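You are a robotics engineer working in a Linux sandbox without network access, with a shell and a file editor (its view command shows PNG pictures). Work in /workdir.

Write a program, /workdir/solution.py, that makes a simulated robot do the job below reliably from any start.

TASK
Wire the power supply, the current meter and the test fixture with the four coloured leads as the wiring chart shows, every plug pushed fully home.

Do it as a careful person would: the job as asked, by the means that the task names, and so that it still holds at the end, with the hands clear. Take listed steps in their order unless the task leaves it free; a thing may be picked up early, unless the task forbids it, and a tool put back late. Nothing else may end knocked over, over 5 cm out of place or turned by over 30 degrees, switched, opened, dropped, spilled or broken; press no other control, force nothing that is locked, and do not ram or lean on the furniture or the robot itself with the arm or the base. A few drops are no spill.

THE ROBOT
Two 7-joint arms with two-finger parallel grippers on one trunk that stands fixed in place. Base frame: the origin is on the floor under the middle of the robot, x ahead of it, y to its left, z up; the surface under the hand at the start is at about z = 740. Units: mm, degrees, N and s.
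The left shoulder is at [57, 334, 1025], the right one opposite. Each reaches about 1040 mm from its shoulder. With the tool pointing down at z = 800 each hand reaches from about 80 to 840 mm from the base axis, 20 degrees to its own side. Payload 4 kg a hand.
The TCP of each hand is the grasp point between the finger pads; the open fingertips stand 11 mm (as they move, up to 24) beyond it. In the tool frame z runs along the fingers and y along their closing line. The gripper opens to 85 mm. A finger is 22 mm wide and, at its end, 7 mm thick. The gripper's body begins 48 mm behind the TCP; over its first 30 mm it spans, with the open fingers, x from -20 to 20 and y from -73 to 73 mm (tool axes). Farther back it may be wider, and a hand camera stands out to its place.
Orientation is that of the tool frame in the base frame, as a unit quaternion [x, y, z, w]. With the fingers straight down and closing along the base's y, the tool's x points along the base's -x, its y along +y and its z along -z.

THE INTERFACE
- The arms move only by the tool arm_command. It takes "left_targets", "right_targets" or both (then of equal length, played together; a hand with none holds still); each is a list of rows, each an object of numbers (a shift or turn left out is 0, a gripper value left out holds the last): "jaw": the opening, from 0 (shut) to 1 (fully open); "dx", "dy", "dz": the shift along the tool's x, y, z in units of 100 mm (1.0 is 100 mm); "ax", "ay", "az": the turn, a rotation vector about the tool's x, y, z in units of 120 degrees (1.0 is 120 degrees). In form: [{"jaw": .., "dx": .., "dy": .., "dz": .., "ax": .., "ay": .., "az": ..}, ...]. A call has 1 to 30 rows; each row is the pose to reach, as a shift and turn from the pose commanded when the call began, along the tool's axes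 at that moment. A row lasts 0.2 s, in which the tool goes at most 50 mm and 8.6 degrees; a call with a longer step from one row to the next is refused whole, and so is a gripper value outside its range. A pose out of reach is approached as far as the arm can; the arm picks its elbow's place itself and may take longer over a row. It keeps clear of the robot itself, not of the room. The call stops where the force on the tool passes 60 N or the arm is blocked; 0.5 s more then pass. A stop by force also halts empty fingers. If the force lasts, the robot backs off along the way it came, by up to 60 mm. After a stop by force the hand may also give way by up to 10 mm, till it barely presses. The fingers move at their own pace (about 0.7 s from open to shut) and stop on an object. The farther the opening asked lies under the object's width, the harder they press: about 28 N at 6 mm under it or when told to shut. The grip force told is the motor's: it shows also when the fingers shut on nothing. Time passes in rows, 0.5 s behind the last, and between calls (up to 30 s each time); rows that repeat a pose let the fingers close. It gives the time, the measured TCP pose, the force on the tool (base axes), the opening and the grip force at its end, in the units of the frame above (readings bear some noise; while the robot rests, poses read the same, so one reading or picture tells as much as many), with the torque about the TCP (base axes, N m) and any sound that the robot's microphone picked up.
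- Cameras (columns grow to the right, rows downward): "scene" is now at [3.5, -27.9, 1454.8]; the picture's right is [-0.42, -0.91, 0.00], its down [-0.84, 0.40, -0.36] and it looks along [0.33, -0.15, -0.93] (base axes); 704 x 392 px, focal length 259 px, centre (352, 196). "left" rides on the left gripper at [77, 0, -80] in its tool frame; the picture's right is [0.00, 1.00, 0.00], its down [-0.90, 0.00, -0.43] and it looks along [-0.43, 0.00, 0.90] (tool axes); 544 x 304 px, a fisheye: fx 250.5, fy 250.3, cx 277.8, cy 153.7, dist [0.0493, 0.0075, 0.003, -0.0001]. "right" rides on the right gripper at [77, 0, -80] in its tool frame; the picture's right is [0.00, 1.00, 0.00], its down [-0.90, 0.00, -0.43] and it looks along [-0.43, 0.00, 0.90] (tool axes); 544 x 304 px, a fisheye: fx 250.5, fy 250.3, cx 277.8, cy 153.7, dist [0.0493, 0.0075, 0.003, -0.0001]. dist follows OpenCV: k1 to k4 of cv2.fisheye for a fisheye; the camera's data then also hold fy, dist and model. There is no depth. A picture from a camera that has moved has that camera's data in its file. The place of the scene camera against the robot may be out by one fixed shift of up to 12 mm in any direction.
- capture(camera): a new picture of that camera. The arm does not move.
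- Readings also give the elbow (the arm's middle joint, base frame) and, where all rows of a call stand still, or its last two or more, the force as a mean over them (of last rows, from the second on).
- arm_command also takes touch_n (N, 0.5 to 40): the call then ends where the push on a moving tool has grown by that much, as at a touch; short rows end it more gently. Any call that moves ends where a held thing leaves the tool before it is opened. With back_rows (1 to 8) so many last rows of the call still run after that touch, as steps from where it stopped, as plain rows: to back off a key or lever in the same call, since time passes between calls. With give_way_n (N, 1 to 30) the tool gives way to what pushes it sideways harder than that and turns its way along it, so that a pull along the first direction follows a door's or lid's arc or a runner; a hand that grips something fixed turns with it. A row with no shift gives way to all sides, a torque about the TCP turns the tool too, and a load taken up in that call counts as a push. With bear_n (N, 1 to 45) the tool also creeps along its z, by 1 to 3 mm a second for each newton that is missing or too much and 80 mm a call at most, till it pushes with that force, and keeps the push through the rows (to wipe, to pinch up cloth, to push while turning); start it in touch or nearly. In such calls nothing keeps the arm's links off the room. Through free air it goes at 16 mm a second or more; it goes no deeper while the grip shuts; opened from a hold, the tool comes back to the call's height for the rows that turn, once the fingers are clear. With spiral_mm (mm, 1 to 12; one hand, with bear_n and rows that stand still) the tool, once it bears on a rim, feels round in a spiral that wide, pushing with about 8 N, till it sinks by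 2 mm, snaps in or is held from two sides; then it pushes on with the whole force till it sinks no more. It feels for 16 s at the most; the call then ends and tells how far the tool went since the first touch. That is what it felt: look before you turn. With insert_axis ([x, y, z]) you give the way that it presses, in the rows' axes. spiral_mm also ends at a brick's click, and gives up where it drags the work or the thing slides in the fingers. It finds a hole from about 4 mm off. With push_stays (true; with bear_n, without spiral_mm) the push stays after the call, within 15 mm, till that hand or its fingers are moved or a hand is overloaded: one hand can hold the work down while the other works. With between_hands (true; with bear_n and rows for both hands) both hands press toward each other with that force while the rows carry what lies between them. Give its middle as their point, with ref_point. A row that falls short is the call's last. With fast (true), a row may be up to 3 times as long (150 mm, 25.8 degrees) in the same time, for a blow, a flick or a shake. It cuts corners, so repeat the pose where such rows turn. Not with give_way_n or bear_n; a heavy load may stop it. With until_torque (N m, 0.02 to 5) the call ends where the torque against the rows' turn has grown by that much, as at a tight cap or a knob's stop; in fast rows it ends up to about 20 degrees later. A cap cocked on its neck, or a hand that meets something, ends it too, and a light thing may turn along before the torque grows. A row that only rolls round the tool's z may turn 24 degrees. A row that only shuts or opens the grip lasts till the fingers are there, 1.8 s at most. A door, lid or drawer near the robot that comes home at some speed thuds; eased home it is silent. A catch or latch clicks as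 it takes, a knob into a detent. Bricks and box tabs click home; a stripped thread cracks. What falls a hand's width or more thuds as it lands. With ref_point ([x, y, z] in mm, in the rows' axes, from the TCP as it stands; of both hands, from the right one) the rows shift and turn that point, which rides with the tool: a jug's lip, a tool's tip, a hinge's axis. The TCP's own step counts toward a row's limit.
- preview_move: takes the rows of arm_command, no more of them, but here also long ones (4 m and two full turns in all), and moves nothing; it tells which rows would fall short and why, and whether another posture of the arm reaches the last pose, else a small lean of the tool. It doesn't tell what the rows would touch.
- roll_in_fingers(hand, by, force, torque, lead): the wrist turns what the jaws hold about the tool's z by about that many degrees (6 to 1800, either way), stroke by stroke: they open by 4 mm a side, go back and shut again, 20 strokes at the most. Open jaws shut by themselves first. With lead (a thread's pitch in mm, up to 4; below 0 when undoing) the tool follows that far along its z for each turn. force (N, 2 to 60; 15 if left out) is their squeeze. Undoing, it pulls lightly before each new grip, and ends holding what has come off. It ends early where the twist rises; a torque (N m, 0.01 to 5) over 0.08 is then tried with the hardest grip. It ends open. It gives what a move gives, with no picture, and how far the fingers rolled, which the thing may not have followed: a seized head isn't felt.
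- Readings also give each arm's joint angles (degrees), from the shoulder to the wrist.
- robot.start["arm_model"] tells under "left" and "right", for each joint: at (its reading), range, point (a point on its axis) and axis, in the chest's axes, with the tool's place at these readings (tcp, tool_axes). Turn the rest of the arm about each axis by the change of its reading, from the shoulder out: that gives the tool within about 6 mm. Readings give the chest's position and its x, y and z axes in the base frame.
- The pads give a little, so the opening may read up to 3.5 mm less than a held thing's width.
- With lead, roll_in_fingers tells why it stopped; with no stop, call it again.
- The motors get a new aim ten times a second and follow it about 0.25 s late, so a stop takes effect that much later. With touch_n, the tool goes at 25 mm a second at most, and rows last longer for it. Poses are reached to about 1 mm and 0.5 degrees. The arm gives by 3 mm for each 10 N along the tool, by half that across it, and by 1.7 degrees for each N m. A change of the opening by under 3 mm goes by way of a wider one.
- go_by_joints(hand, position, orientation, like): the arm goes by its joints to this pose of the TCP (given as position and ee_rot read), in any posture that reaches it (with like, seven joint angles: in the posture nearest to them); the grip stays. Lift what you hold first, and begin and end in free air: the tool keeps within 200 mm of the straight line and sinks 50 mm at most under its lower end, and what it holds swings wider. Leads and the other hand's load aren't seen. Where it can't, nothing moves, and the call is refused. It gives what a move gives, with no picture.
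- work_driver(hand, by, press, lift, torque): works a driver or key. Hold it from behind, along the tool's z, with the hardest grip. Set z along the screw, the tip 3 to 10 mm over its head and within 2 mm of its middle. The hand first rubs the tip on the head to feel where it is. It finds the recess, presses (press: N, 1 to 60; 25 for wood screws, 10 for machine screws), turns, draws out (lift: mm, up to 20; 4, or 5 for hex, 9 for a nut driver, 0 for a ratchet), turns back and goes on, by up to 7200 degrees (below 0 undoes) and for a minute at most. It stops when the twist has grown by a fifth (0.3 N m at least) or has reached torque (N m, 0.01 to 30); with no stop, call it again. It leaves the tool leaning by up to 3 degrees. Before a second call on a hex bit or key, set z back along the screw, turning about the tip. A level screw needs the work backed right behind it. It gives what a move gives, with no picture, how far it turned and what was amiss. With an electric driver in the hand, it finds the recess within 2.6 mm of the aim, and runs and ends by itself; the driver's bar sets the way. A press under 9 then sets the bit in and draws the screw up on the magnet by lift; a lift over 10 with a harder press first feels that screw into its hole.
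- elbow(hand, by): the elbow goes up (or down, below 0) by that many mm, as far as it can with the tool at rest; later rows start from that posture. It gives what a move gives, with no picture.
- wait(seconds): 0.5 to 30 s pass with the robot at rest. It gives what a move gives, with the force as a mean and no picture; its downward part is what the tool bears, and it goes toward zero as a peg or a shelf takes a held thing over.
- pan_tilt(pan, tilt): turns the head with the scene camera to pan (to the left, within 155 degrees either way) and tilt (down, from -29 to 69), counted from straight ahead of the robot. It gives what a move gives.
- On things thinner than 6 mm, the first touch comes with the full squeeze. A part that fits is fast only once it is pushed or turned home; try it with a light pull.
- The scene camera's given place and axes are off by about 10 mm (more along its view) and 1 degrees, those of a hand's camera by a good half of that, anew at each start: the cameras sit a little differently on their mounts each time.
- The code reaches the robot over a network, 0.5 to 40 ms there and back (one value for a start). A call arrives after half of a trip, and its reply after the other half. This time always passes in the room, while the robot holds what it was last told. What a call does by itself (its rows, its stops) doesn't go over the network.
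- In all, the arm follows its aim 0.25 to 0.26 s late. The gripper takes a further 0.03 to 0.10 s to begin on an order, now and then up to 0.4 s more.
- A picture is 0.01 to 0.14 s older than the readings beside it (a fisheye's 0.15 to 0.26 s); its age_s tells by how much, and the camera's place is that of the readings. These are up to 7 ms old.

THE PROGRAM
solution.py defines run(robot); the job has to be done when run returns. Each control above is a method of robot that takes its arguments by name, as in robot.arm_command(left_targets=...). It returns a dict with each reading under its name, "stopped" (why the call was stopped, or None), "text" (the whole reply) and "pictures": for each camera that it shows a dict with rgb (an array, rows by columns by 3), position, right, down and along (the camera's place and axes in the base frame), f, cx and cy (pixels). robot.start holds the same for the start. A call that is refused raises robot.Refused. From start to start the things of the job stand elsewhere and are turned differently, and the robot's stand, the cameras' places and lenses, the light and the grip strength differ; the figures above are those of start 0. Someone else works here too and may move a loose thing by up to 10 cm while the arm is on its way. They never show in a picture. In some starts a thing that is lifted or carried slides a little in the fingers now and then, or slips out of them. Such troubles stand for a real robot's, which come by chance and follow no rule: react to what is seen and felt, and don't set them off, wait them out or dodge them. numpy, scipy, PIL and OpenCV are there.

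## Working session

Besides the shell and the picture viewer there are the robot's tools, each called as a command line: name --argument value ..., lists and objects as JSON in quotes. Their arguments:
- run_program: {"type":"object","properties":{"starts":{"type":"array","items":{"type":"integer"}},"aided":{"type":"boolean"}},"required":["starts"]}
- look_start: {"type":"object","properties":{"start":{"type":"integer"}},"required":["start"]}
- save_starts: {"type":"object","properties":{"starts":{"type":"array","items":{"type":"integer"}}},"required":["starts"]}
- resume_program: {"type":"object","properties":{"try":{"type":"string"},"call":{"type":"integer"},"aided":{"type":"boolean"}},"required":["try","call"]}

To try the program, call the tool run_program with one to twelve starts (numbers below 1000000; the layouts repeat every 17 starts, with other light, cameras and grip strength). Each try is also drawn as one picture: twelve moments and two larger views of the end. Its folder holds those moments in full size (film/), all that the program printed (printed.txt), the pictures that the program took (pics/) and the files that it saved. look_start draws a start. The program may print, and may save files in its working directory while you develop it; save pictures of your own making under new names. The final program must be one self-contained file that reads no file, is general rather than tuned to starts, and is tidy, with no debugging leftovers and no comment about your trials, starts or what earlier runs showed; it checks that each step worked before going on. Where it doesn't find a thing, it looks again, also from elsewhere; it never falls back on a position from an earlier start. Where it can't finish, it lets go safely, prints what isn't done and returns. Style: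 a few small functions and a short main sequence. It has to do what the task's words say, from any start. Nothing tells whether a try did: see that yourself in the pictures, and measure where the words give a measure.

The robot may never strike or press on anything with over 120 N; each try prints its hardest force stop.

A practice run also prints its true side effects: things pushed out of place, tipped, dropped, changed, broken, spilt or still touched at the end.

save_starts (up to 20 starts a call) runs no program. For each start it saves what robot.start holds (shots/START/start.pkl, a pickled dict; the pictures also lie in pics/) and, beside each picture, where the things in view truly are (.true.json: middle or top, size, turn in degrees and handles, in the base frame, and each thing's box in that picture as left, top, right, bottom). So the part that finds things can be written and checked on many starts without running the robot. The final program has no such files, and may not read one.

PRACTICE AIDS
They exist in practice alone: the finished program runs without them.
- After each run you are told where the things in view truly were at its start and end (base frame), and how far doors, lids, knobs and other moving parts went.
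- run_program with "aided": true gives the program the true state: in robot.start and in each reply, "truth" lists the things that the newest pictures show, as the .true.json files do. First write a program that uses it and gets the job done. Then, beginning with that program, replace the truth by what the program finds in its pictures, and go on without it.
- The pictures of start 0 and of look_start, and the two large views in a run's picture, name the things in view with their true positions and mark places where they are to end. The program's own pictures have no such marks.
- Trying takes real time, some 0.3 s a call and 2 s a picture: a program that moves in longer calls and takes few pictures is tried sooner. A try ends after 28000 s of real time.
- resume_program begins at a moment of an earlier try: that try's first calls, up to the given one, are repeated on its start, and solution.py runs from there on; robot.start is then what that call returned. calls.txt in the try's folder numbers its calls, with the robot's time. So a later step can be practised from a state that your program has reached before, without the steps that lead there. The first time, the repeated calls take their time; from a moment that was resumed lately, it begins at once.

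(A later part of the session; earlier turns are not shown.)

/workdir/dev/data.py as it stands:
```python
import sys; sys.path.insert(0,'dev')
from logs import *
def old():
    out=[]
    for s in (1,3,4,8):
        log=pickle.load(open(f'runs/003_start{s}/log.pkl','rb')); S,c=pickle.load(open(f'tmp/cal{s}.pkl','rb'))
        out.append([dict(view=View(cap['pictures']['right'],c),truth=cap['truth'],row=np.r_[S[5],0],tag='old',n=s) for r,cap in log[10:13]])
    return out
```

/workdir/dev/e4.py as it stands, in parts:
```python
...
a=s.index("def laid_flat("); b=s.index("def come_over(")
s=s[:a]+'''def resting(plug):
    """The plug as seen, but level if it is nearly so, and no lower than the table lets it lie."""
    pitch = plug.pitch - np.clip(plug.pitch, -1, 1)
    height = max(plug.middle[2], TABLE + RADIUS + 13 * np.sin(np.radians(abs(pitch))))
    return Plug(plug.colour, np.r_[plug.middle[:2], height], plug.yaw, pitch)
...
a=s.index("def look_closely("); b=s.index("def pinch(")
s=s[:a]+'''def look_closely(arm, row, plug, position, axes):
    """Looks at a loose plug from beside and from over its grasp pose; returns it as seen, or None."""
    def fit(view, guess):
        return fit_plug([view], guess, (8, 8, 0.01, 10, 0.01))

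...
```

View /workdir/tmp/a.png

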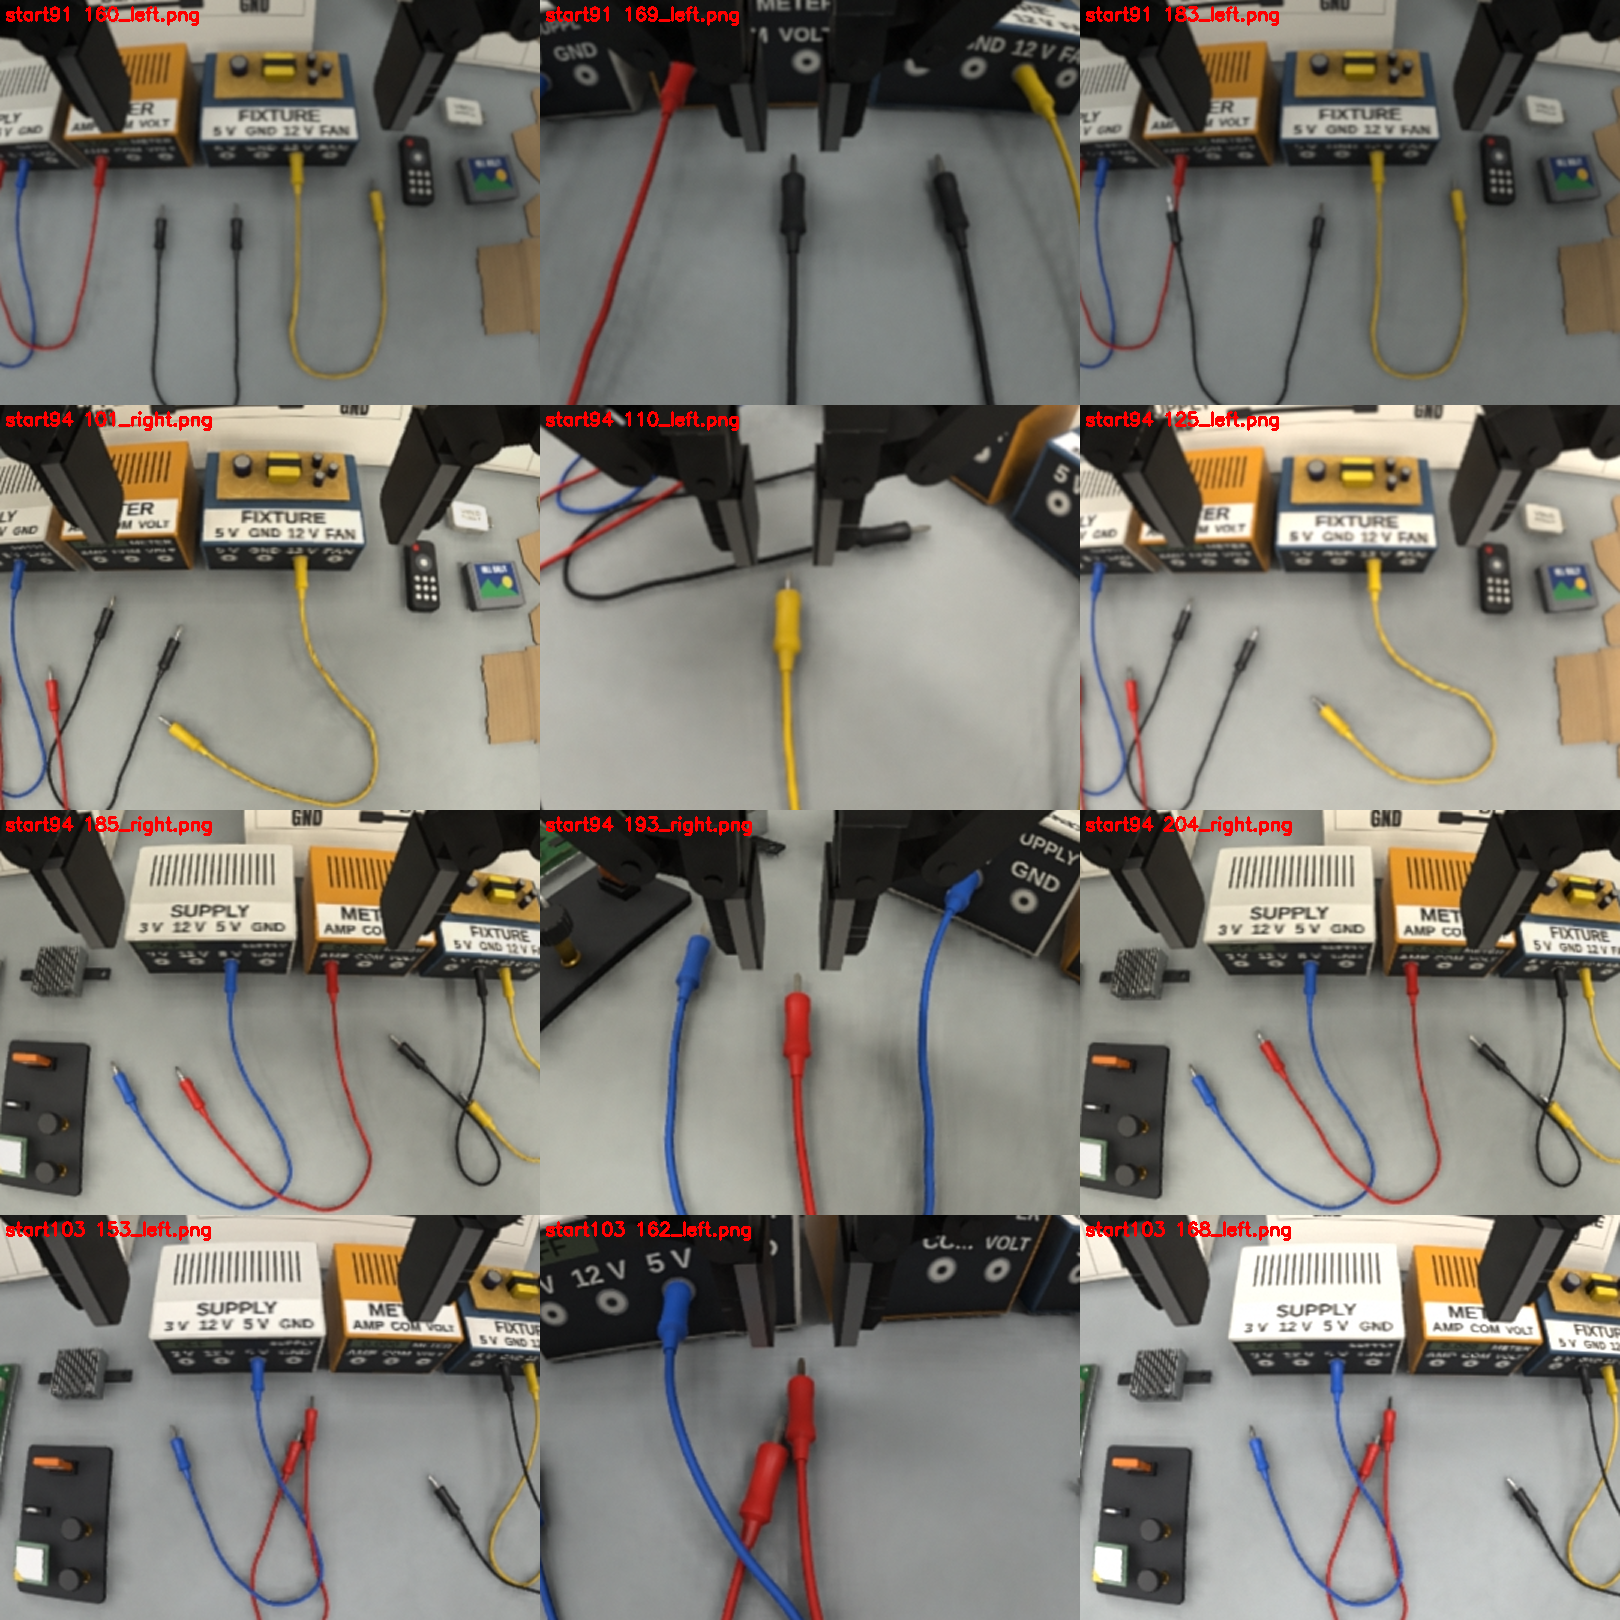

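run_program --starts '[98,99,100,101,104,314159,271828,161803,424242,577215,866025,999331]'

```text
start 98: the program ran to its end; ended at 422 s after 239 calls; force stops 0; side effects: none; picture: runs/021_start98/film.png
truly, at the start (base frame, mm): blue lead middle [335.0, 158.0, 743.0]; blue plug middle [427.0, 259.0, 746.0], turned -53.0 degrees; blue plug middle [452.0, 186.0, 746.0], turned -57.0 degrees; red lead middle [322.0, 83.0, 744.0]; red plug middle [458.0, 103.0, 746.0], turned -96.0 degrees; red plug middle [429.0, 37.0, 746.0], turned -90.0 degrees; black lead middle [306.0, -97.0, 746.0]; black plug middle [400.0, -13.0, 746.0], turned -65.0 degrees; black plug middle [433.0, -83.0, 746.0], turned -65.0 degrees; yellow lead middle [235.0, -119.0, 742.0]; yellow plug middle [363.0, -135.0, 746.0], turned -115.0 degrees; yellow plug middle [330.0, -206.0, 746.0], turned -115.0 degrees; large heat sink middle [505.0, 335.0, 755.0], turned -90.0 degrees; flash module middle [404.0, 340.0, 767.0], turned -90.0 degrees; thumb nut middle [344.0, 310.0, 764.0], turned -90.0 degrees; clock cell middle [358.0, 366.0, 758.0], turned -90.0 degrees
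truly, at the end (base frame, mm): blue lead middle [394.0, 35.0, 765.0]; blue plug middle [497.0, -83.0, 776.0], turned -90.0 degrees; blue plug middle [497.0, 143.0, 776.0], turned -90.0 degrees; red lead middle [391.0, 75.0, 761.0]; red plug middle [497.0, 177.0, 776.0], turned -90.0 degrees; red plug middle [497.0, 47.0, 776.0], turned -90.0 degrees; black lead middle [389.0, -5.0, 761.0]; black plug middle [497.0, 109.0, 776.0], turned -90.0 degrees; black plug middle [497.0, -117.0, 776.0], turned -90.0 degrees; yellow lead middle [381.0, -69.0, 758.0]; yellow plug middle [497.0, 13.0, 776.0], turned -90.0 degrees; yellow plug middle [497.0, -151.0, 776.0], turned -90.0 degrees; mainboard middle [435.0, 515.0, 762.0], turned -90.0 degrees; brown mailer left back ear middle [446.0, -457.0, 741.0], turned to 0.0 degrees (shut 90.0, open 0.0); brown mailer left outer wall middle [364.0, -447.0, 741.0], turned to -0.0 degrees (shut 90.0, open 0.0); flash module middle [404.0, 340.0, 767.0], turned -90.0 degrees
truly, parts that move: brown mailer left inner wall turns from 90 (shut) to 0 (open) degrees: 0 at the start, 0 to 0 on the way, 0 at the end; brown mailer left back ear turns from 90 (shut) to 0 (open) degrees: 0 at the start, 0 to 0 on the way, 0 at the end; brown mailer left outer wall turns from 90 (shut) to 0 (open) degrees: -0 at the start, -0 to -0 on the way, -0 at the end; brown mailer left wall top turns from 90 (shut) to 0 (open) degrees: 0 at the start, 0 to 0 on the way, 0 at the end; brown mailer back wall turns from 90 (shut) to 0 (open) degrees: -0 at the start, -0 to -0 on the way, -0 at the end
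All four leads are plugged in as the chart shows.

start 99: the program ran to its end; ended at 429 s after 236 calls; force stops 0; side effects: none; picture: runs/021_start99/film.png
truly, at the start (base frame, mm): blue lead middle [296.0, 181.0, 742.0]; blue plug middle [420.0, 214.0, 746.0], turned -93.0 degrees; blue plug middle [417.0, 136.0, 746.0], turned -93.0 degrees; red lead middle [302.0, 73.0, 742.0]; red plug middle [430.0, 95.0, 746.0], turned -98.0 degrees; red plug middle [419.0, 18.0, 746.0], turned -98.0 degrees; black lead middle [318.0, -52.0, 742.0]; black plug middle [440.0, -13.0, 746.0], turned -90.0 degrees; black plug middle [441.0, -91.0, 746.0], turned -90.0 degrees; yellow lead middle [324.0, -193.0, 742.0]; yellow plug middle [443.0, -144.0, 746.0], turned -85.0 degrees; yellow plug middle [450.0, -222.0, 746.0], turned -85.0 degrees; flash module middle [404.0, 340.0, 767.0], turned -90.0 degrees; large heat sink middle [505.0, 335.0, 755.0], turned -90.0 degrees; thumb nut middle [344.0, 310.0, 764.0], turned -90.0 degrees; clock cell middle [358.0, 366.0, 758.0], turned -90.0 degrees
truly, at the end (base frame, mm): blue lead middle [393.0, 36.0, 764.0]; blue plug middle [497.0, -83.0, 776.0], turned -90.0 degrees; blue plug middle [497.0, 143.0, 776.0], turned -90.0 degrees; red lead middle [390.0, 76.0, 760.0]; red plug middle [497.0, 177.0, 776.0], turned -90.0 degrees; red plug middle [497.0, 47.0, 776.0], turned -90.0 degrees; black lead middle [389.0, -5.0, 759.0]; black plug middle [497.0, 109.0, 776.0], turned -90.0 degrees; black plug middle [497.0, -117.0, 776.0], turned -90.0 degrees; yellow lead middle [400.0, -73.0, 761.0]; yellow plug middle [498.0, -151.0, 776.0], turned -90.0 degrees; yellow plug middle [497.0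, 13.0, 776.0], turned -90.0 degrees; mainboard middle [435.0, 515.0, 762.0], turned -90.0 degrees; brown mailer left back ear middle [446.0, -456.0, 741.0], turned to 0.0 degrees (shut 90.0, open 0.0); brown mailer left outer wall middle [364.0, -447.0, 741.0], turned to -0.0 degrees (shut 90.0, open 0.0); flash module middle [404.0, 340.0, 767.0], turned -90.0 degrees
truly, parts that move: brown mailer left inner wall turns from 90 (shut) to 0 (open) degrees: 0 at the start, 0 to 0 on the way, 0 at the end; brown mailer left back ear turns from 90 (shut) to 0 (open) degrees: 0 at the start, 0 to 0 on the way, 0 at the end; brown mailer left outer wall turns from 90 (shut) to 0 (open) degrees: -0 at the start, -0 to -0 on the way, -0 at the end; brown mailer left wall top turns from 90 (shut) to 0 (open) degrees: 0 at the start, 0 to 0 on the way, 0 at the end; brown mailer back wall turns from 90 (shut) to 0 (open) degrees: -0 at the start, -0 to -0 on the way, -0 at the end
All four leads are plugged in as the chart shows.

start 100: the program ran to its end; ended at 438 s after 240 calls; force stops 0; side effects: none; picture: runs/021_start100/film.png
truly, at the start (base frame, mm): blue lead middle [289.0, 174.0, 742.0]; blue plug middle [409.0, 223.0, 746.0], turned -85.0 degrees; blue plug middle [415.0, 145.0, 746.0], turned -85.0 degrees; red lead middle [308.0, 43.0, 742.0]; red plug middle [426.0, 96.0, 746.0], turned -83.0 degrees; red plug middle [435.0, 18.0, 746.0], turned -83.0 degrees; black lead middle [281.0, -50.0, 742.0]; black plug middle [406.0, -17.0, 746.0], turned -93.0 degrees; black plug middle [402.0, -95.0, 746.0], turned -93.0 degrees; yellow lead middle [249.0, -168.0, 742.0]; yellow plug middle [374.0, -138.0, 746.0], turned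 -94.0 degrees; yellow plug middle [368.0, -216.0, 746.0], turned -94.0 degrees; flash module middle [404.0, 340.0, 767.0], turned -90.0 degrees; wiring chart middle [737.0, -53.0, 873.0], turned -93.0 degrees; remote middle [500.0, -287.0, 748.0], turned -4.0 degrees; thumb nut middle [344.0, 310.0, 764.0], turned -90.0 degrees
truly, at the end (base frame, mm): blue lead middle [400.0, 31.0, 767.0]; blue plug middle [497.0, -83.0, 776.0], turned -90.0 degrees; blue plug middle [497.0, 143.0, 776.0], turned -90.0 degrees; red lead middle [378.0, 112.0, 758.0]; red plug middle [497.0, 177.0, 776.0], turned -90.0 degrees; red plug middle [497.0, 47.0, 776.0], turned -90.0 degrees; black lead middle [389.0, -5.0, 759.0]; black plug middle [497.0, 109.0, 776.0], turned -90.0 degrees; black plug middle [497.0, -117.0, 776.0], turned -90.0 degrees; yellow lead middle [381.0, -68.0, 758.0]; yellow plug middle [497.0, 13.0, 776.0], turned -90.0 degrees; yellow plug middle [497.0, -151.0, 776.0], turned -90.0 degrees; mainboard middle [435.0, 515.0, 762.0], turned -90.0 degrees; brown mailer left back ear middle [446.0, -456.0, 741.0], turned to 0.0 degrees (shut 90.0, open 0.0); brown mailer left outer wall middle [364.0, -447.0, 741.0], turned to -0.0 degrees (shut 90.0, open 0.0); flash module middle [404.0, 340.0, 767.0], turned -90.0 degrees
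truly, parts that move: brown mailer left back ear turns from 90 (shut) to 0 (open) degrees: 0 at the start, 0 to 0 on the way, 0 at the end; brown mailer left outer wall turns from 90 (shut) to 0 (open) degrees: -0 at the start, -0 to -0 on the way, -0 at the end; brown mailer left wall top turns from 90 (shut) to 0 (open) degrees: 0 at the start, 0 to 0 on the way, 0 at the end; brown mailer back wall turns from 90 (shut) to 0 (open) degrees: -0 at the start, -0 to -0 on the way, -0 at the end; brown mailer left inner wall turns from 90 (shut) to 0 (open) degrees: 0 at the start, 0 to 0 on the way, 0 at the end; brown mailer left front ear turns from 90 (shut) to 0 (open) degrees: -0 at the start, -0 to -0 on the way, -0 at the end
All four leads are plugged in as the chart shows.

start 101: the program ran to its end; ended at 454 s after 242 calls; force stops 0; side effects: none; picture: runs/021_start101/film.png
truly, at the start (base frame, mm): blue lead middle [379.0, 161.0, 742.0]; blue plug middle [486.0, 233.0, 746.0], turned -74.0 degrees; blue plug middle [508.0, 158.0, 746.0], turned -74.0 degrees; red lead middle [428.0, 22.0, 742.0]; red plug middle [530.0, 101.0, 746.0], turned -70.0 degrees; red plug middle [558.0, 28.0, 746.0], turned -70.0 degrees; black lead middle [351.0, 3.0, 743.0]; black plug middle [476.0, 43.0, 746.0], turned -87.0 degrees; black plug middle [472.0, -32.0, 746.0], turned -88.0 degrees; yellow lead middle [377.0, -165.0, 742.0]; yellow plug middle [506.0, -164.0, 746.0], turned -107.0 degrees; yellow plug middle [483.0, -239.0, 746.0], turned -107.0 degrees; thumb nut middle [444.0, 310.0, 764.0], turned -90.0 degrees; thumb nut middle [398.0, 310.0, 764.0], turned -90.0 degrees; flash module middle [504.0, 340.0, 767.0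], turned -90.0 degrees; processor middle [406.0, 364.0, 761.0], turned -90.0 degrees
truly, at the end (base frame, mm): blue lead middle [502.0, 29.0, 768.0]; blue plug middle [597.0, -83.0, 776.0], turned -90.0 degrees; blue plug middle [597.0, 143.0, 776.0], turned -90.0 degrees; red lead middle [478.0, 114.0, 758.0]; red plug middle [597.0, 177.0, 776.0], turned -90.0 degrees; red plug middle [597.0, 47.0, 776.0], turned -90.0 degrees; black lead middle [512.0, -2.0, 764.0]; black plug middle [597.0, -117.0, 776.0], turned -90.0 degrees; black plug middle [597.0, 109.0, 776.0], turned -89.0 degrees; yellow lead middle [480.0, -68.0, 758.0]; yellow plug middle [597.0, 13.0, 776.0], turned -90.0 degrees; yellow plug middle [597.0, -151.0, 776.0], turned -90.0 degrees; brown mailer left front ear middle [382.0, -457.0, 741.0], turned to -0.0 degrees (shut 90.0, open 0.0); processor middle [406.0, 364.0, 761.0], turned -90.0 degrees; brown mailer left outer wall middle [464.0, -447.0, 741.0], turned to -0.0 degrees (shut 90.0, open 0.0); brown mailer left wall top middle [464.0, -414.0, 741.0], turned to 0.0 degrees (shut 90.0, open 0.0)
truly, parts that move: brown mailer left inner wall turns from 90 (shut) to 0 (open) degrees: 0 at the start, 0 to 0 on the way, 0 at the end; brown mailer left front ear turns from 90 (shut) to 0 (open) degrees: -0 at the start, -0 to -0 on the way, -0 at the end; brown mailer left outer wall turns from 90 (shut) to 0 (open) degrees: -0 at the start, -0 to -0 on the way, -0 at the end; brown mailer left wall top turns from 90 (shut) to 0 (open) degrees: 0 at the start, 0 to 0 on the way, 0 at the end; brown mailer front wall turns from 90 (shut) to 0 (open) degrees: 0 at the start, 0 to 0 on the way, 0 at the end
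All four leads are plugged in as the chart shows.

start 104: the program ran to its end; ended at 460 s after 235 calls; force stops 0; side effects: none; picture: runs/021_start104/film.png
truly, at the start (base frame, mm): blue lead middle [373.0, 174.0, 742.0]; blue plug middle [502.0, 181.0, 746.0], turned -105.0 degrees; blue plug middle [482.0, 105.0, 746.0], turned -105.0 degrees; red lead middle [408.0, 9.0, 742.0]; red plug middle [526.0, 63.0, 746.0], turned -83.0 degrees; red plug middle [536.0, -14.0, 746.0], turned -83.0 degrees; black lead middle [347.0, -38.0, 743.0]; black plug middle [462.0, 20.0, 746.0], turned -81.0 degrees; black plug middle [475.0, -57.0, 746.0], turned -81.0 degrees; yellow lead middle [328.0, -157.0, 742.0]; yellow plug middle [452.0, -121.0, 746.0], turned -92.0 degrees; yellow plug middle [450.0, -199.0, 746.0], turned -92.0 degrees; thumb nut middle [444.0, 260.0, 764.0], turned -90.0 degrees; thumb nut middle [398.0, 260.0, 764.0], turned -90.0 degrees; flash module middle [504.0, 290.0, 767.0], turned -90.0 degrees; processor middle [406.0, 314.0, 761.0], turned -90.0 degrees
truly, at the end (base frame, mm): blue lead middle [497.0, -14.0, 779.0]; blue plug middle [597.0, -133.0, 776.0], turned -91.0 degrees; blue plug middle [597.0, 93.0, 776.0], turned -90.0 degrees; red lead middle [489.0, 38.0, 774.0]; red plug middle [597.0, 127.0, 776.0], turned -90.0 degrees; red plug middle [597.0, -3.0, 776.0], turned -90.0 degrees; black lead middle [491.0, -53.0, 764.0]; black plug middle [597.0, -167.0, 776.0], turned -90.0 degrees; black plug middle [597.0, 59.0, 776.0], turned 91.0 degrees; yellow lead middle [480.0, -113.0, 764.0]; yellow plug middle [597.0, -37.0, 776.0], turned -90.0 degrees; yellow plug middle [598.0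, -201.0, 776.0], turned -90.0 degrees; brown mailer left front ear middle [383.0, -506.0, 741.0], turned to -0.0 degrees (shut 90.0, open 0.0); brown mailer left wall top middle [464.0, -464.0, 741.0], turned to 0.0 degrees (shut 90.0, open 0.0); brown mailer left outer wall middle [464.0, -497.0, 741.0], turned to -0.0 degrees (shut 90.0, open 0.0); brown mailer left inner wall middle [464.0, -432.0, 741.0], turned to 0.0 degrees (shut 90.0, open 0.0)
truly, parts that move: brown mailer left inner wall turns from 90 (shut) to 0 (open) degrees: 0 at the start, 0 to 0 on the way, 0 at the end; brown mailer left front ear turns from 90 (shut) to 0 (open) degrees: -0 at the start, -0 to -0 on the way, -0 at the end; brown mailer left wall top turns from 90 (shut) to 0 (open) degrees: 0 at the start, 0 to 0 on the way, 0 at the end; brown mailer left outer wall turns from 90 (shut) to 0 (open) degrees: -0 at the start, -0 to -0 on the way, -0 at the end
All four leads are plugged in as the chart shows.

start 314159: the program ran to its end; ended at 461 s after 245 calls; force stops 0; side effects: none; picture: runs/021_start314159/film.png
truly, at the start (base frame, mm): blue lead middle [379.0, 161.0, 742.0]; blue plug middle [486.0, 233.0, 746.0], turned -74.0 degrees; blue plug middle [508.0, 158.0, 746.0], turned -74.0 degrees; red lead middle [428.0, 22.0, 742.0]; red plug middle [530.0, 101.0, 746.0], turned -70.0 degrees; red plug middle [558.0, 28.0, 746.0], turned -70.0 degrees; black lead middle [351.0, 3.0, 743.0]; black plug middle [476.0, 43.0, 746.0], turned -87.0 degrees; black plug middle [472.0, -32.0, 746.0], turned -88.0 degrees; yellow lead middle [377.0, -165.0, 742.0]; yellow plug middle [506.0, -164.0, 746.0], turned -107.0 degrees; yellow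 plug middle [483.0, -239.0, 746.0], turned -107.0 degrees; thumb nut middle [398.0, 310.0, 764.0], turned -90.0 degrees; thumb nut middle [444.0, 310.0, 764.0], turned -90.0 degrees; flash module middle [504.0, 340.0, 767.0], turned -90.0 degrees; processor middle [406.0, 364.0, 761.0], turned -90.0 degrees
truly, at the end (base frame, mm): blue lead middle [504.0, 29.0, 768.0]; blue plug middle [597.0, -83.0, 776.0], turned -90.0 degrees; blue plug middle [597.0, 143.0, 776.0], turned -90.0 degrees; red lead middle [478.0, 114.0, 758.0]; red plug middle [597.0, 177.0, 776.0], turned -90.0 degrees; red plug middle [597.0, 47.0, 776.0], turned -90.0 degrees; black lead middle [512.0, -2.0, 764.0]; black plug middle [597.0, -117.0, 776.0], turned -90.0 degrees; black plug middle [597.0, 109.0, 776.0], turned -90.0 degrees; yellow lead middle [480.0, -68.0, 759.0]; yellow plug middle [597.0, 13.0, 776.0], turned -90.0 degrees; yellow plug middle [597.0, -151.0, 776.0], turned -90.0 degrees; brown mailer left front ear middle [382.0, -457.0, 741.0], turned to -0.0 degrees (shut 90.0, open 0.0); brown mailer left outer wall middle [464.0, -447.0, 741.0], turned to -0.0 degrees (shut 90.0, open 0.0); processor middle [406.0, 364.0, 761.0], turned -90.0 degrees; clock cell middle [458.0, 366.0, 758.0], turned -90.0 degrees
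truly, parts that move: brown mailer left inner wall turns from 90 (shut) to 0 (open) degrees: 0 at the start, 0 to 0 on the way, 0 at the end; brown mailer left front ear turns from 90 (shut) to 0 (open) degrees: -0 at the start, -0 to -0 on the way, -0 at the end; brown mailer left outer wall turns from 90 (shut) to 0 (open) degrees: -0 at the start, -0 to -0 on the way, -0 at the end; brown mailer left wall top turns from 90 (shut) to 0 (open) degrees: 0 at the start, 0 to 0 on the way, 0 at the end; brown mailer front wall turns from 90 (shut) to 0 (open) degrees: 0 at the start, 0 to 0 on the way, 0 at the end
All four leads are plugged in as the chart shows.

start 271828: the program ran to its end; ended at 431 s after 247 calls; force stops 0; side effects: none; picture: runs/021_start271828/film.png
truly, at the start (base frame, mm): blue lead middle [289.0, 174.0, 742.0]; blue plug middle [409.0, 223.0, 746.0], turned -85.0 degrees; blue plug middle [415.0, 145.0, 746.0], turned -85.0 degrees; red lead middle [308.0, 43.0, 742.0]; red plug middle [426.0, 96.0, 746.0], turned -83.0 degrees; red plug middle [435.0, 18.0, 746.0], turned -83.0 degrees; black lead middle [281.0, -50.0, 742.0]; black plug middle [406.0, -17.0, 746.0], turned -93.0 degrees; black plug middle [402.0, -95.0, 746.0], turned -93.0 degrees; yellow lead middle [249.0, -168.0, 742.0]; yellow plug middle [374.0, -139.0, 746.0], turned -94.0 degrees; yellow plug middle [368.0, -216.0, 746.0], turned -94.0 degrees; flash module middle [404.0, 340.0, 767.0], turned -90.0 degrees; large heat sink middle [505.0, 335.0, 755.0], turned -90.0 degrees; thumb nut middle [344.0, 310.0, 764.0], turned -90.0 degrees; clock cell middle [358.0, 366.0, 758.0], turned -90.0 degrees
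truly, at the end (base frame, mm): blue lead middle [400.0, 31.0, 767.0]; blue plug middle [497.0, -83.0, 776.0], turned -90.0 degrees; blue plug middle [497.0, 143.0, 776.0], turned -90.0 degrees; red lead middle [378.0, 112.0, 758.0]; red plug middle [497.0, 177.0, 776.0], turned -90.0 degrees; red plug middle [497.0, 47.0, 776.0], turned -90.0 degrees; black lead middle [389.0, -4.0, 759.0]; black plug middle [497.0, 109.0, 776.0], turned -90.0 degrees; black plug middle [497.0, -117.0, 776.0], turned -90.0 degrees; yellow lead middle [381.0, -68.0, 758.0]; yellow plug middle [497.0, 13.0, 776.0], turned -90.0 degrees; yellow plug middle [497.0, -151.0, 776.0], turned -90.0 degrees; mainboard middle [435.0, 515.0, 762.0], turned -90.0 degrees; brown mailer left back ear middle [446.0, -457.0, 741.0], turned to 0.0 degrees (shut 90.0, open 0.0); brown mailer left outer wall middle [364.0, -447.0, 741.0], turned to -0.0 degrees (shut 90.0, open 0.0); flash module middle [404.0, 340.0, 767.0], turned -90.0 degrees
truly, parts that move: brown mailer left inner wall turns from 90 (shut) to 0 (open) degrees: 0 at the start, 0 to 0 on the way, 0 at the end; brown mailer left back ear turns from 90 (shut) to 0 (open) degrees: 0 at the start, 0 to 0 on the way, 0 at the end; brown mailer left outer wall turns from 90 (shut) to 0 (open) degrees: -0 at the start, -0 to -0 on the way, -0 at the end; brown mailer left wall top turns from 90 (shut) to 0 (open) degrees: 0 at the start, 0 to 0 on the way, 0 at the end; brown mailer back wall turns from 90 (shut) to 0 (open) degrees: -0 at the start, -0 to -0 on the way, -0 at the end; brown mailer left front ear turns from 90 (shut) to 0 (open) degrees: -0 at the start, -0 to -0 on the way, -0 at the end
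All four leads are plugged in as the chart shows.

start 161803: the program ran to its end; ended at 108 s after 72 calls; force stops 0; side effects: none; picture: runs/021_start161803/film.png
truly, at the start (base frame, mm): blue lead middle [296.0, 181.0, 742.0]; blue plug middle [421.0, 214.0, 746.0], turned -93.0 degrees; blue plug middle [417.0, 136.0, 746.0], turned -93.0 degrees; red lead middle [302.0, 73.0, 742.0]; red plug middle [430.0, 95.0, 746.0], turned -98.0 degrees; red plug middle [419.0, 17.0, 746.0], turned -98.0 degrees; black lead middle [318.0, -52.0, 742.0]; black plug middle [440.0, -13.0, 746.0], turned -90.0 degrees; black plug middle [440.0, -91.0, 746.0], turned -90.0 degrees; yellow lead middle [324.0, -193.0, 742.0]; yellow plug middle [443.0, -144.0, 746.0], turned -85.0 degrees; yellow plug middle [450.0, -222.0, 746.0], turned -85.0 degrees; flash module middle [404.0, 340.0, 767.0], turned -90.0 degrees; thumb nut middle [344.0, 310.0, 764.0], turned -90.0 degrees; wiring chart middle [730.0, -19.0, 873.0], turned -92.0 degrees; large heat sink middle [505.0, 335.0, 755.0], turned -90.0 degrees
truly, at the end (base frame, mm): blue lead middle [296.0, 181.0, 742.0]; blue plug middle [421.0, 214.0, 746.0], turned -93.0 degrees; blue plug middle [417.0, 136.0, 746.0], turned -93.0 degrees; red lead middle [302.0, 73.0, 742.0]; red plug middle [430.0, 95.0, 746.0], turned -98.0 degrees; red plug middle [419.0, 17.0, 746.0], turned -98.0 degrees; black lead middle [318.0, -52.0, 742.0]; black plug middle [440.0, -13.0, 746.0], turned -90.0 degrees; black plug middle [440.0, -91.0, 746.0], turned -90.0 degrees; yellow lead middle [324.0, -193.0, 742.0]; yellow plug middle [443.0, -144.0, 746.0], turned -85.0 degrees; yellow plug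 middle [450.0, -222.0, 746.0], turned -85.0 degrees; mainboard middle [435.0, 515.0, 762.0], turned -90.0 degrees; brown mailer left back ear middle [446.0, -457.0, 741.0], turned to 0.0 degrees (shut 90.0, open 0.0); brown mailer left outer wall middle [364.0, -447.0, 741.0], turned to -0.0 degrees (shut 90.0, open 0.0); flash module middle [404.0, 340.0, 767.0], turned -90.0 degrees
truly, parts that move: brown mailer left inner wall turns from 90 (shut) to 0 (open) degrees: 0 at the start, 0 to 0 on the way, 0 at the end; brown mailer left back ear turns from 90 (shut) to 0 (open) degrees: 0 at the start, 0 to 0 on the way, 0 at the end; brown mailer left outer wall turns from 90 (shut) to 0 (open) degrees: -0 at the start, -0 to -0 on the way, -0 at the end
Not done: no plug is known to be home in supply 12 V, meter AMP, meter COM, fixture 12 V, supply 5 V, fixture 5 V, supply GND, fixture GND.

start 424242: the program ran to its end; ended at 505 s after 269 calls; force stops 0; side effects: none; picture: runs/021_start424242/film.png
truly, at the start (base frame, mm): blue lead middle [363.0, 235.0, 742.0]; blue plug middle [492.0, 239.0, 746.0], turned -109.0 degrees; blue plug middle [467.0, 165.0, 746.0], turned -109.0 degrees; red lead middle [353.0, 109.0, 742.0]; red plug middle [482.0, 118.0, 746.0], turned -104.0 degrees; red plug middle [464.0, 42.0, 746.0], turned -104.0 degrees; black lead middle [314.0, -94.0, 743.0]; black plug middle [410.0, -7.0, 746.0], turned -65.0 degrees; black plug middle [442.0, -78.0, 746.0], turned -65.0 degrees; yellow lead middle [367.0, -132.0, 743.0]; yellow plug middle [494.0, -151.0, 746.0], turned -116.0 degrees; yellow plug middle [460.0, -221.0, 746.0], turned -116.0 degrees; flash module middle [454.0, 340.0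, 767.0], turned -90.0 degrees; thumb nut middle [394.0, 310.0, 764.0], turned -90.0 degrees; large heat sink middle [555.0, 335.0, 755.0], turned -90.0 degrees; thumb nut middle [348.0, 310.0, 764.0], turned -90.0 degrees
truly, at the end (base frame, mm): blue lead middle [450.0, 36.0, 772.0]; blue plug middle [547.0, -83.0, 776.0], turned -90.0 degrees; blue plug middle [547.0, 143.0, 776.0], turned -90.0 degrees; red lead middle [428.0, 112.0, 757.0]; red plug middle [547.0, 177.0, 776.0], turned -90.0 degrees; red plug middle [547.0, 47.0, 776.0], turned -90.0 degrees; black lead middle [439.0, -5.0, 758.0]; black plug middle [547.0, 109.0, 776.0], turned -90.0 degrees; black plug middle [547.0, -117.0, 776.0], turned -90.0 degrees; yellow lead middle [455.0, -60.0, 761.0]; yellow plug middle [547.0, -151.0, 776.0], turned -90.0 degrees; yellow plug middle [547.0, 13.0, 776.0], turned -90.0 degrees; brown mailer left outer wall middle [414.0, -447.0, 741.0], turned to -0.0 degrees (shut 90.0, open 0.0); mainboard middle [485.0, 515.0, 762.0], turned -90.0 degrees; clock cell middle [408.0, 366.0, 758.0], turned -90.0 degrees; brown mailer left wall top middle [414.0, -414.0, 741.0], turned to 0.0 degrees (shut 90.0, open 0.0)
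truly, parts that move: brown mailer left inner wall turns from 90 (shut) to 0 (open) degrees: 0 at the start, 0 to 0 on the way, 0 at the end; brown mailer left outer wall turns from 90 (shut) to 0 (open) degrees: -0 at the start, -0 to -0 on the way, -0 at the end; brown mailer left wall top turns from 90 (shut) to 0 (open) degrees: 0 at the start, 0 to 0 on the way, 0 at the end; brown mailer left back ear turns from 90 (shut) to 0 (open) degrees: 0 at the start, 0 to 0 on the way, 0 at the end
All four leads are plugged in as the chart shows.

start 577215: the program ran to its end; ended at 467 s after 256 calls; force stops 0; side effects: none; picture: runs/021_start577215/film.png
truly, at the start (base frame, mm): blue lead middle [296.0, 181.0, 742.0]; blue plug middle [421.0, 214.0, 746.0], turned -93.0 degrees; blue plug middle [417.0, 136.0, 746.0], turned -93.0 degrees; red lead middle [302.0, 73.0, 742.0]; red plug middle [430.0, 95.0, 746.0], turned -98.0 degrees; red plug middle [419.0, 17.0, 746.0], turned -98.0 degrees; black lead middle [318.0, -52.0, 742.0]; black plug middle [440.0, -13.0, 746.0], turned -90.0 degrees; black plug middle [440.0, -91.0, 746.0], turned -90.0 degrees; yellow lead middle [324.0, -193.0, 742.0]; yellow plug middle [443.0, -144.0, 746.0], turned -85.0 degrees; yellow plug middle [450.0, -222.0, 746.0], turned -85.0 degrees; flash module middle [404.0, 340.0, 767.0], turned -90.0 degrees; thumb nut middle [344.0, 310.0, 764.0], turned -90.0 degrees; large heat sink middle [505.0, 335.0, 755.0], turned -90.0 degrees; clock cell middle [358.0, 366.0, 758.0], turned -90.0 degrees
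truly, at the end (base frame, mm): blue lead middle [394.0, 35.0, 764.0]; blue plug middle [497.0, -83.0, 776.0], turned -90.0 degrees; blue plug middle [497.0, 143.0, 776.0], turned -90.0 degrees; red lead middle [390.0, 76.0, 760.0]; red plug middle [497.0, 177.0, 776.0], turned -90.0 degrees; red plug middle [497.0, 47.0, 776.0], turned -90.0 degrees; black lead middle [389.0, -4.0, 759.0]; black plug middle [497.0, 109.0, 776.0], turned -90.0 degrees; black plug middle [497.0, -117.0, 776.0], turned -91.0 degrees; yellow lead middle [400.0, -69.0, 764.0]; yellow plug middle [497.0, -151.0, 776.0], turned -90.0 degrees; yellow plug middle [497.0, 13.0, 776.0], turned -90.0 degrees; mainboard middle [435.0, 515.0, 762.0], turned -90.0 degrees; brown mailer left back ear middle [446.0, -457.0, 741.0], turned to 0.0 degrees (shut 90.0, open 0.0); brown mailer left outer wall middle [364.0, -447.0, 741.0], turned to -0.0 degrees (shut 90.0, open 0.0); flash module middle [404.0, 340.0, 767.0], turned -90.0 degrees
truly, parts that move: brown mailer left back ear turns from 90 (shut) to 0 (open) degrees: 0 at the start, 0 to 0 on the way, 0 at the end; brown mailer left outer wall turns from 90 (shut) to 0 (open) degrees: -0 at the start, -0 to -0 on the way, -0 at the end; brown mailer left wall top turns from 90 (shut) to 0 (open) degrees: 0 at the start, 0 to 0 on the way, 0 at the end; brown mailer back wall turns from 90 (shut) to 0 (open) degrees: -0 at the start, -0 to -0 on the way, -0 at the end; brown mailer left inner wall turns from 90 (shut) to 0 (open) degrees: 0 at the start, 0 to 0 on the way, 0 at the end
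All four leads are plugged in as the chart shows.

start 866025: the program ran to its end; ended at 483 s after 267 calls; force stops 0; side effects: none; picture: runs/021_start866025/film.png
truly, at the start (base frame, mm): blue lead middle [287.0, 235.0, 742.0]; blue plug middle [415.0, 254.0, 746.0], turned -99.0 degrees; blue plug middle [403.0, 177.0, 746.0], turned -99.0 degrees; red lead middle [329.0, 46.0, 742.0]; red plug middle [443.0, 108.0, 746.0], turned -78.0 degrees; red plug middle [457.0, 31.0, 746.0], turned -79.0 degrees; black lead middle [248.0, 65.0, 744.0]; black plug middle [377.0, 59.0, 746.0], turned -111.0 degrees; black plug middle [351.0, -12.0, 746.0], turned -110.0 degrees; yellow lead middle [331.0, -207.0, 742.0]; yellow plug middle [436.0, -132.0, 746.0], turned -72.0 degrees; yellow plug middle [460.0, -206.0, 746.0], turned -72.0 degrees; remote middle [500.0, -287.0, 748.0], turned -4.0 degrees; wiring chart middle [731.0, 61.0, 873.0], turned -92.0 degrees; flash module middle [404.0, 340.0, 767.0], turned -90.0 degrees; thumb nut middle [344.0, 310.0, 764.0], turned -90.0 degrees
truly, at the end (base frame, mm): blue lead middle [403.0, 29.0, 769.0]; blue plug middle [497.0, -83.0, 776.0], turned -90.0 degrees; blue plug middle [497.0, 143.0, 776.0], turned -90.0 degrees; red lead middle [378.0, 113.0, 757.0]; red plug middle [497.0, 177.0, 776.0], turned -90.0 degrees; red plug middle [497.0, 47.0, 776.0], turned -90.0 degrees; black lead middle [413.0, -2.0, 762.0]; black plug middle [497.0, -117.0, 776.0], turned -90.0 degrees; black plug middle [497.0, 109.0, 776.0], turned -90.0 degrees; yellow lead middle [400.0, -73.0, 760.0]; yellow plug middle [497.0, -151.0, 776.0], turned -90.0 degrees; yellow plug middle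 [497.0, 13.0, 776.0], turned -90.0 degrees; mainboard middle [435.0, 515.0, 762.0], turned -90.0 degrees; brown mailer left back ear middle [446.0, -457.0, 741.0], turned to 0.0 degrees (shut 90.0, open 0.0); brown mailer left outer wall middle [364.0, -447.0, 741.0], turned to -0.0 degrees (shut 90.0, open 0.0); flash module middle [404.0, 340.0, 767.0], turned -90.0 degrees
truly, parts that move: brown mailer left inner wall turns from 90 (shut) to 0 (open) degrees: 0 at the start, 0 to 0 on the way, 0 at the end; brown mailer left back ear turns from 90 (shut) to 0 (open) degrees: 0 at the start, 0 to 0 on the way, 0 at the end; brown mailer left outer wall turns from 90 (shut) to 0 (open) degrees: -0 at the start, -0 to -0 on the way, -0 at the end; brown mailer left wall top turns from 90 (shut) to 0 (open) degrees: 0 at the start, 0 to 0 on the way, 0 at the end; brown mailer back wall turns from 90 (shut) to 0 (open) degrees: -0 at the start, -0 to -0 on the way, -0 at the end
All four leads are plugged in as the chart shows.

start 999331: the program ran to its end; ended at 474 s after 259 calls; force stops 0; side effects: none; picture: runs/021_start999331/film.png
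truly, at the start (base frame, mm): blue lead middle [329.0, 331.0, 742.0]; blue plug middle [458.0, 334.0, 746.0], turned -106.0 degrees; blue plug middle [436.0, 259.0, 746.0], turned -106.0 degrees; red lead middle [272.0, 138.0, 742.0]; red plug middle [382.0, 206.0, 746.0], turned -76.0 degrees; red plug middle [401.0, 130.0, 746.0], turned -76.0 degrees; black lead middle [307.0, 21.0, 742.0]; black plug middle [419.0, 86.0, 746.0], turned -77.0 degrees; black plug middle [436.0, 9.0, 746.0], turned -77.0 degrees; yellow lead middle [342.0, -95.0, 742.0]; yellow plug middle [463.0, -52.0, 746.0], turned -88.0 degrees; yellow plug middle [466.0, -130.0, 746.0], turned -88.0 degrees; flash module middle [404.0, 440.0, 767.0], turned -90.0 degrees; thumb nut middle [344.0, 410.0, 764.0], turned -90.0 degrees; large heat sink middle [505.0, 435.0, 755.0], turned -90.0 degrees; clock cell middle [358.0, 466.0, 758.0], turned -90.0 degrees
truly, at the end (base frame, mm): blue lead middle [395.0, 137.0, 764.0]; blue plug middle [497.0, 17.0, 776.0], turned -90.0 degrees; blue plug middle [497.0, 243.0, 776.0], turned -90.0 degrees; red lead middle [390.0, 176.0, 761.0]; red plug middle [497.0, 277.0, 776.0], turned -90.0 degrees; red plug middle [497.0, 147.0, 776.0], turned -90.0 degrees; black lead middle [389.0, 95.0, 759.0]; black plug middle [497.0, 209.0, 776.0], turned -90.0 degrees; black plug middle [497.0, -17.0, 776.0], turned -90.0 degrees; yellow lead middle [400.0, 30.0, 763.0]; yellow plug middle [498.0, -51.0, 776.0], turned -90.0 degrees; yellow plug middle [497.0, 113.0, 776.0], turned -90.0 degrees; flash module middle [404.0, 440.0, 767.0], turned -90.0 degrees; thumb nut middle [344.0, 410.0, 764.0], turned -90.0 degrees; clock cell middle [358.0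, 466.0, 758.0], turned -90.0 degrees; brown mailer back wall middle [447.0, -465.0, 741.0], turned to -0.0 degrees (shut 90.0, open 0.0)
truly, parts that move: brown mailer back wall turns from 90 (shut) to 0 (open) degrees: -0 at the start, -0 to -0 on the way, -0 at the end; brown mailer right back ear turns from 90 (shut) to 0 (open) degrees: 0 at the start, 0 to 0 on the way, 0 at the end; brown mailer lid turns from 90 (shut) to 0 (open) degrees: 0 at the start, 0 to 0 on the way, 0 at the end; brown mailer left inner wall turns from 90 (shut) to 0 (open) degrees: 0 at the start, 0 to 0 on the way, 0 at the end; brown mailer left wall top turns from 90 (shut) to 0 (open) degrees: 0 at the start, 0 to 0 on the way, 0 at the end
All four leads are plugged in as the chart shows.
```

```bash
cd /workdir; ls runs/021_start161803/pics/*.png | xargs -n1 basename | tr '\n' ' '; python3 - <<'E'
import cv2,glob,numpy as np,os
fs=[f for f in sorted(glob.glob('runs/021_start161803/pics/*.png')) if not os.path.basename(f).startswith('000')][:9]
ims=[]
for f in fs:
    im=cv2.imread(f)[::-1,::-1].copy(); cv2.putText(im,os.path.basename(f),(5,20),0,0.6,(0,0,255),2); ims.append(im)
cv2.imwrite('tmp/a.png',np.vstack([np.hstack(ims[i:i+3]) for i in (0,3,6)]))
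E
cat dev/lib.py
```

```text
000_left.png 000_right.png 000_scene.png 006_right.png 009_right.png 011_right.png 014_right.png 016_right.png 018_right.png 022_right.png 025_right.png 028_right.png 030_right.png 033_right.png 035_right.png 039_right.png 042_right.png 045_right.png 047_right.png 050_right.png 052_right.png 056_right.png 059_right.png 062_right.png 064_right.png 067_right.png 069_right.png 073_right.png 076_right.png 079_right.png 081_right.png 084_right.png 086_right.png import sys,time,pickle,numpy as np,cv2
sys.path.insert(0,'dev')
from data import old,load,plugs,sheet
N=[]
def note(*a,quiet=False): N.append(a)
import os
exec(''.join(open(f'src/{f}').read() for f in sorted(os.listdir('src')) if f[0] in 'abcd' and f.endswith('.py')))
np.set_printoptions(precision=1,suppress=True,linewidth=200,legacy='1.25')
def mk(e,row,**k):
    v=View(e['view'].picture,np.zeros(6)); v.position=e['view'].position; v.axes=e['view'].axes; return v.find_colours(row,**k)
def oldsets():
    L=load('005_start15'); sv=[e for e in L if e['tag']=='survey']
    return [o[1:] for o in old()]+[sv[i:i+2] for i in range(0,len(sv),2)]
def ortho(row,h=4,s=1.4):
    return grid(row.at(0,0,h-35),(np.arange(30,-300,-s),row.ahead),(np.arange(380,-380,-s),row.left))
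def surveys(run):
    L=load(run); sv=[e for e in L if e['tag']=='survey']; return [sv[i:i+2] for i in range(0,len(sv)-1,2)]
def mksurvey(es,felt=()):
    row=Row(es[0]['row'][:3],es[0]['row'][3]); return Survey([mk(e,row) for e in es],row,felt)
def at(run,n): return min(surveys(run),key=lambda es:abs(es[1]['n']-n))
def draw(s,drag=None):
    row=s.row; P=ortho(row); v=s.views[0]; im=np.ascontiguousarray(np.clip(np.nan_to_num(v.sample(P,v.rgb)),0,255).astype('u1'))
    px=lambda p:(int(round((380-(p-row.middle)@row.left)/1.4)),int(round((30+row.out(p))/1.4)))
    for p in s.loose:
        cv2.circle(im,px(p.at(0)),2,(0,255,0),-1); cv2.putText(im,'%.2f'%s.covers[p].sum(),px(p.at(70)+12*row.left*-.5),0,.35,(255,255,255) if s.covers[p].sum()<.25 else (255,0,255),1)
    if drag:
        p,(spot,yaw,shift)=drag; cv2.arrowedLine(im,px(spot),px(spot+shift),(0,255,0),1); cv2.line(im,px(p.at(15)+shift),px(p.at(47)+shift),(0,255,255),2)
    return im
```

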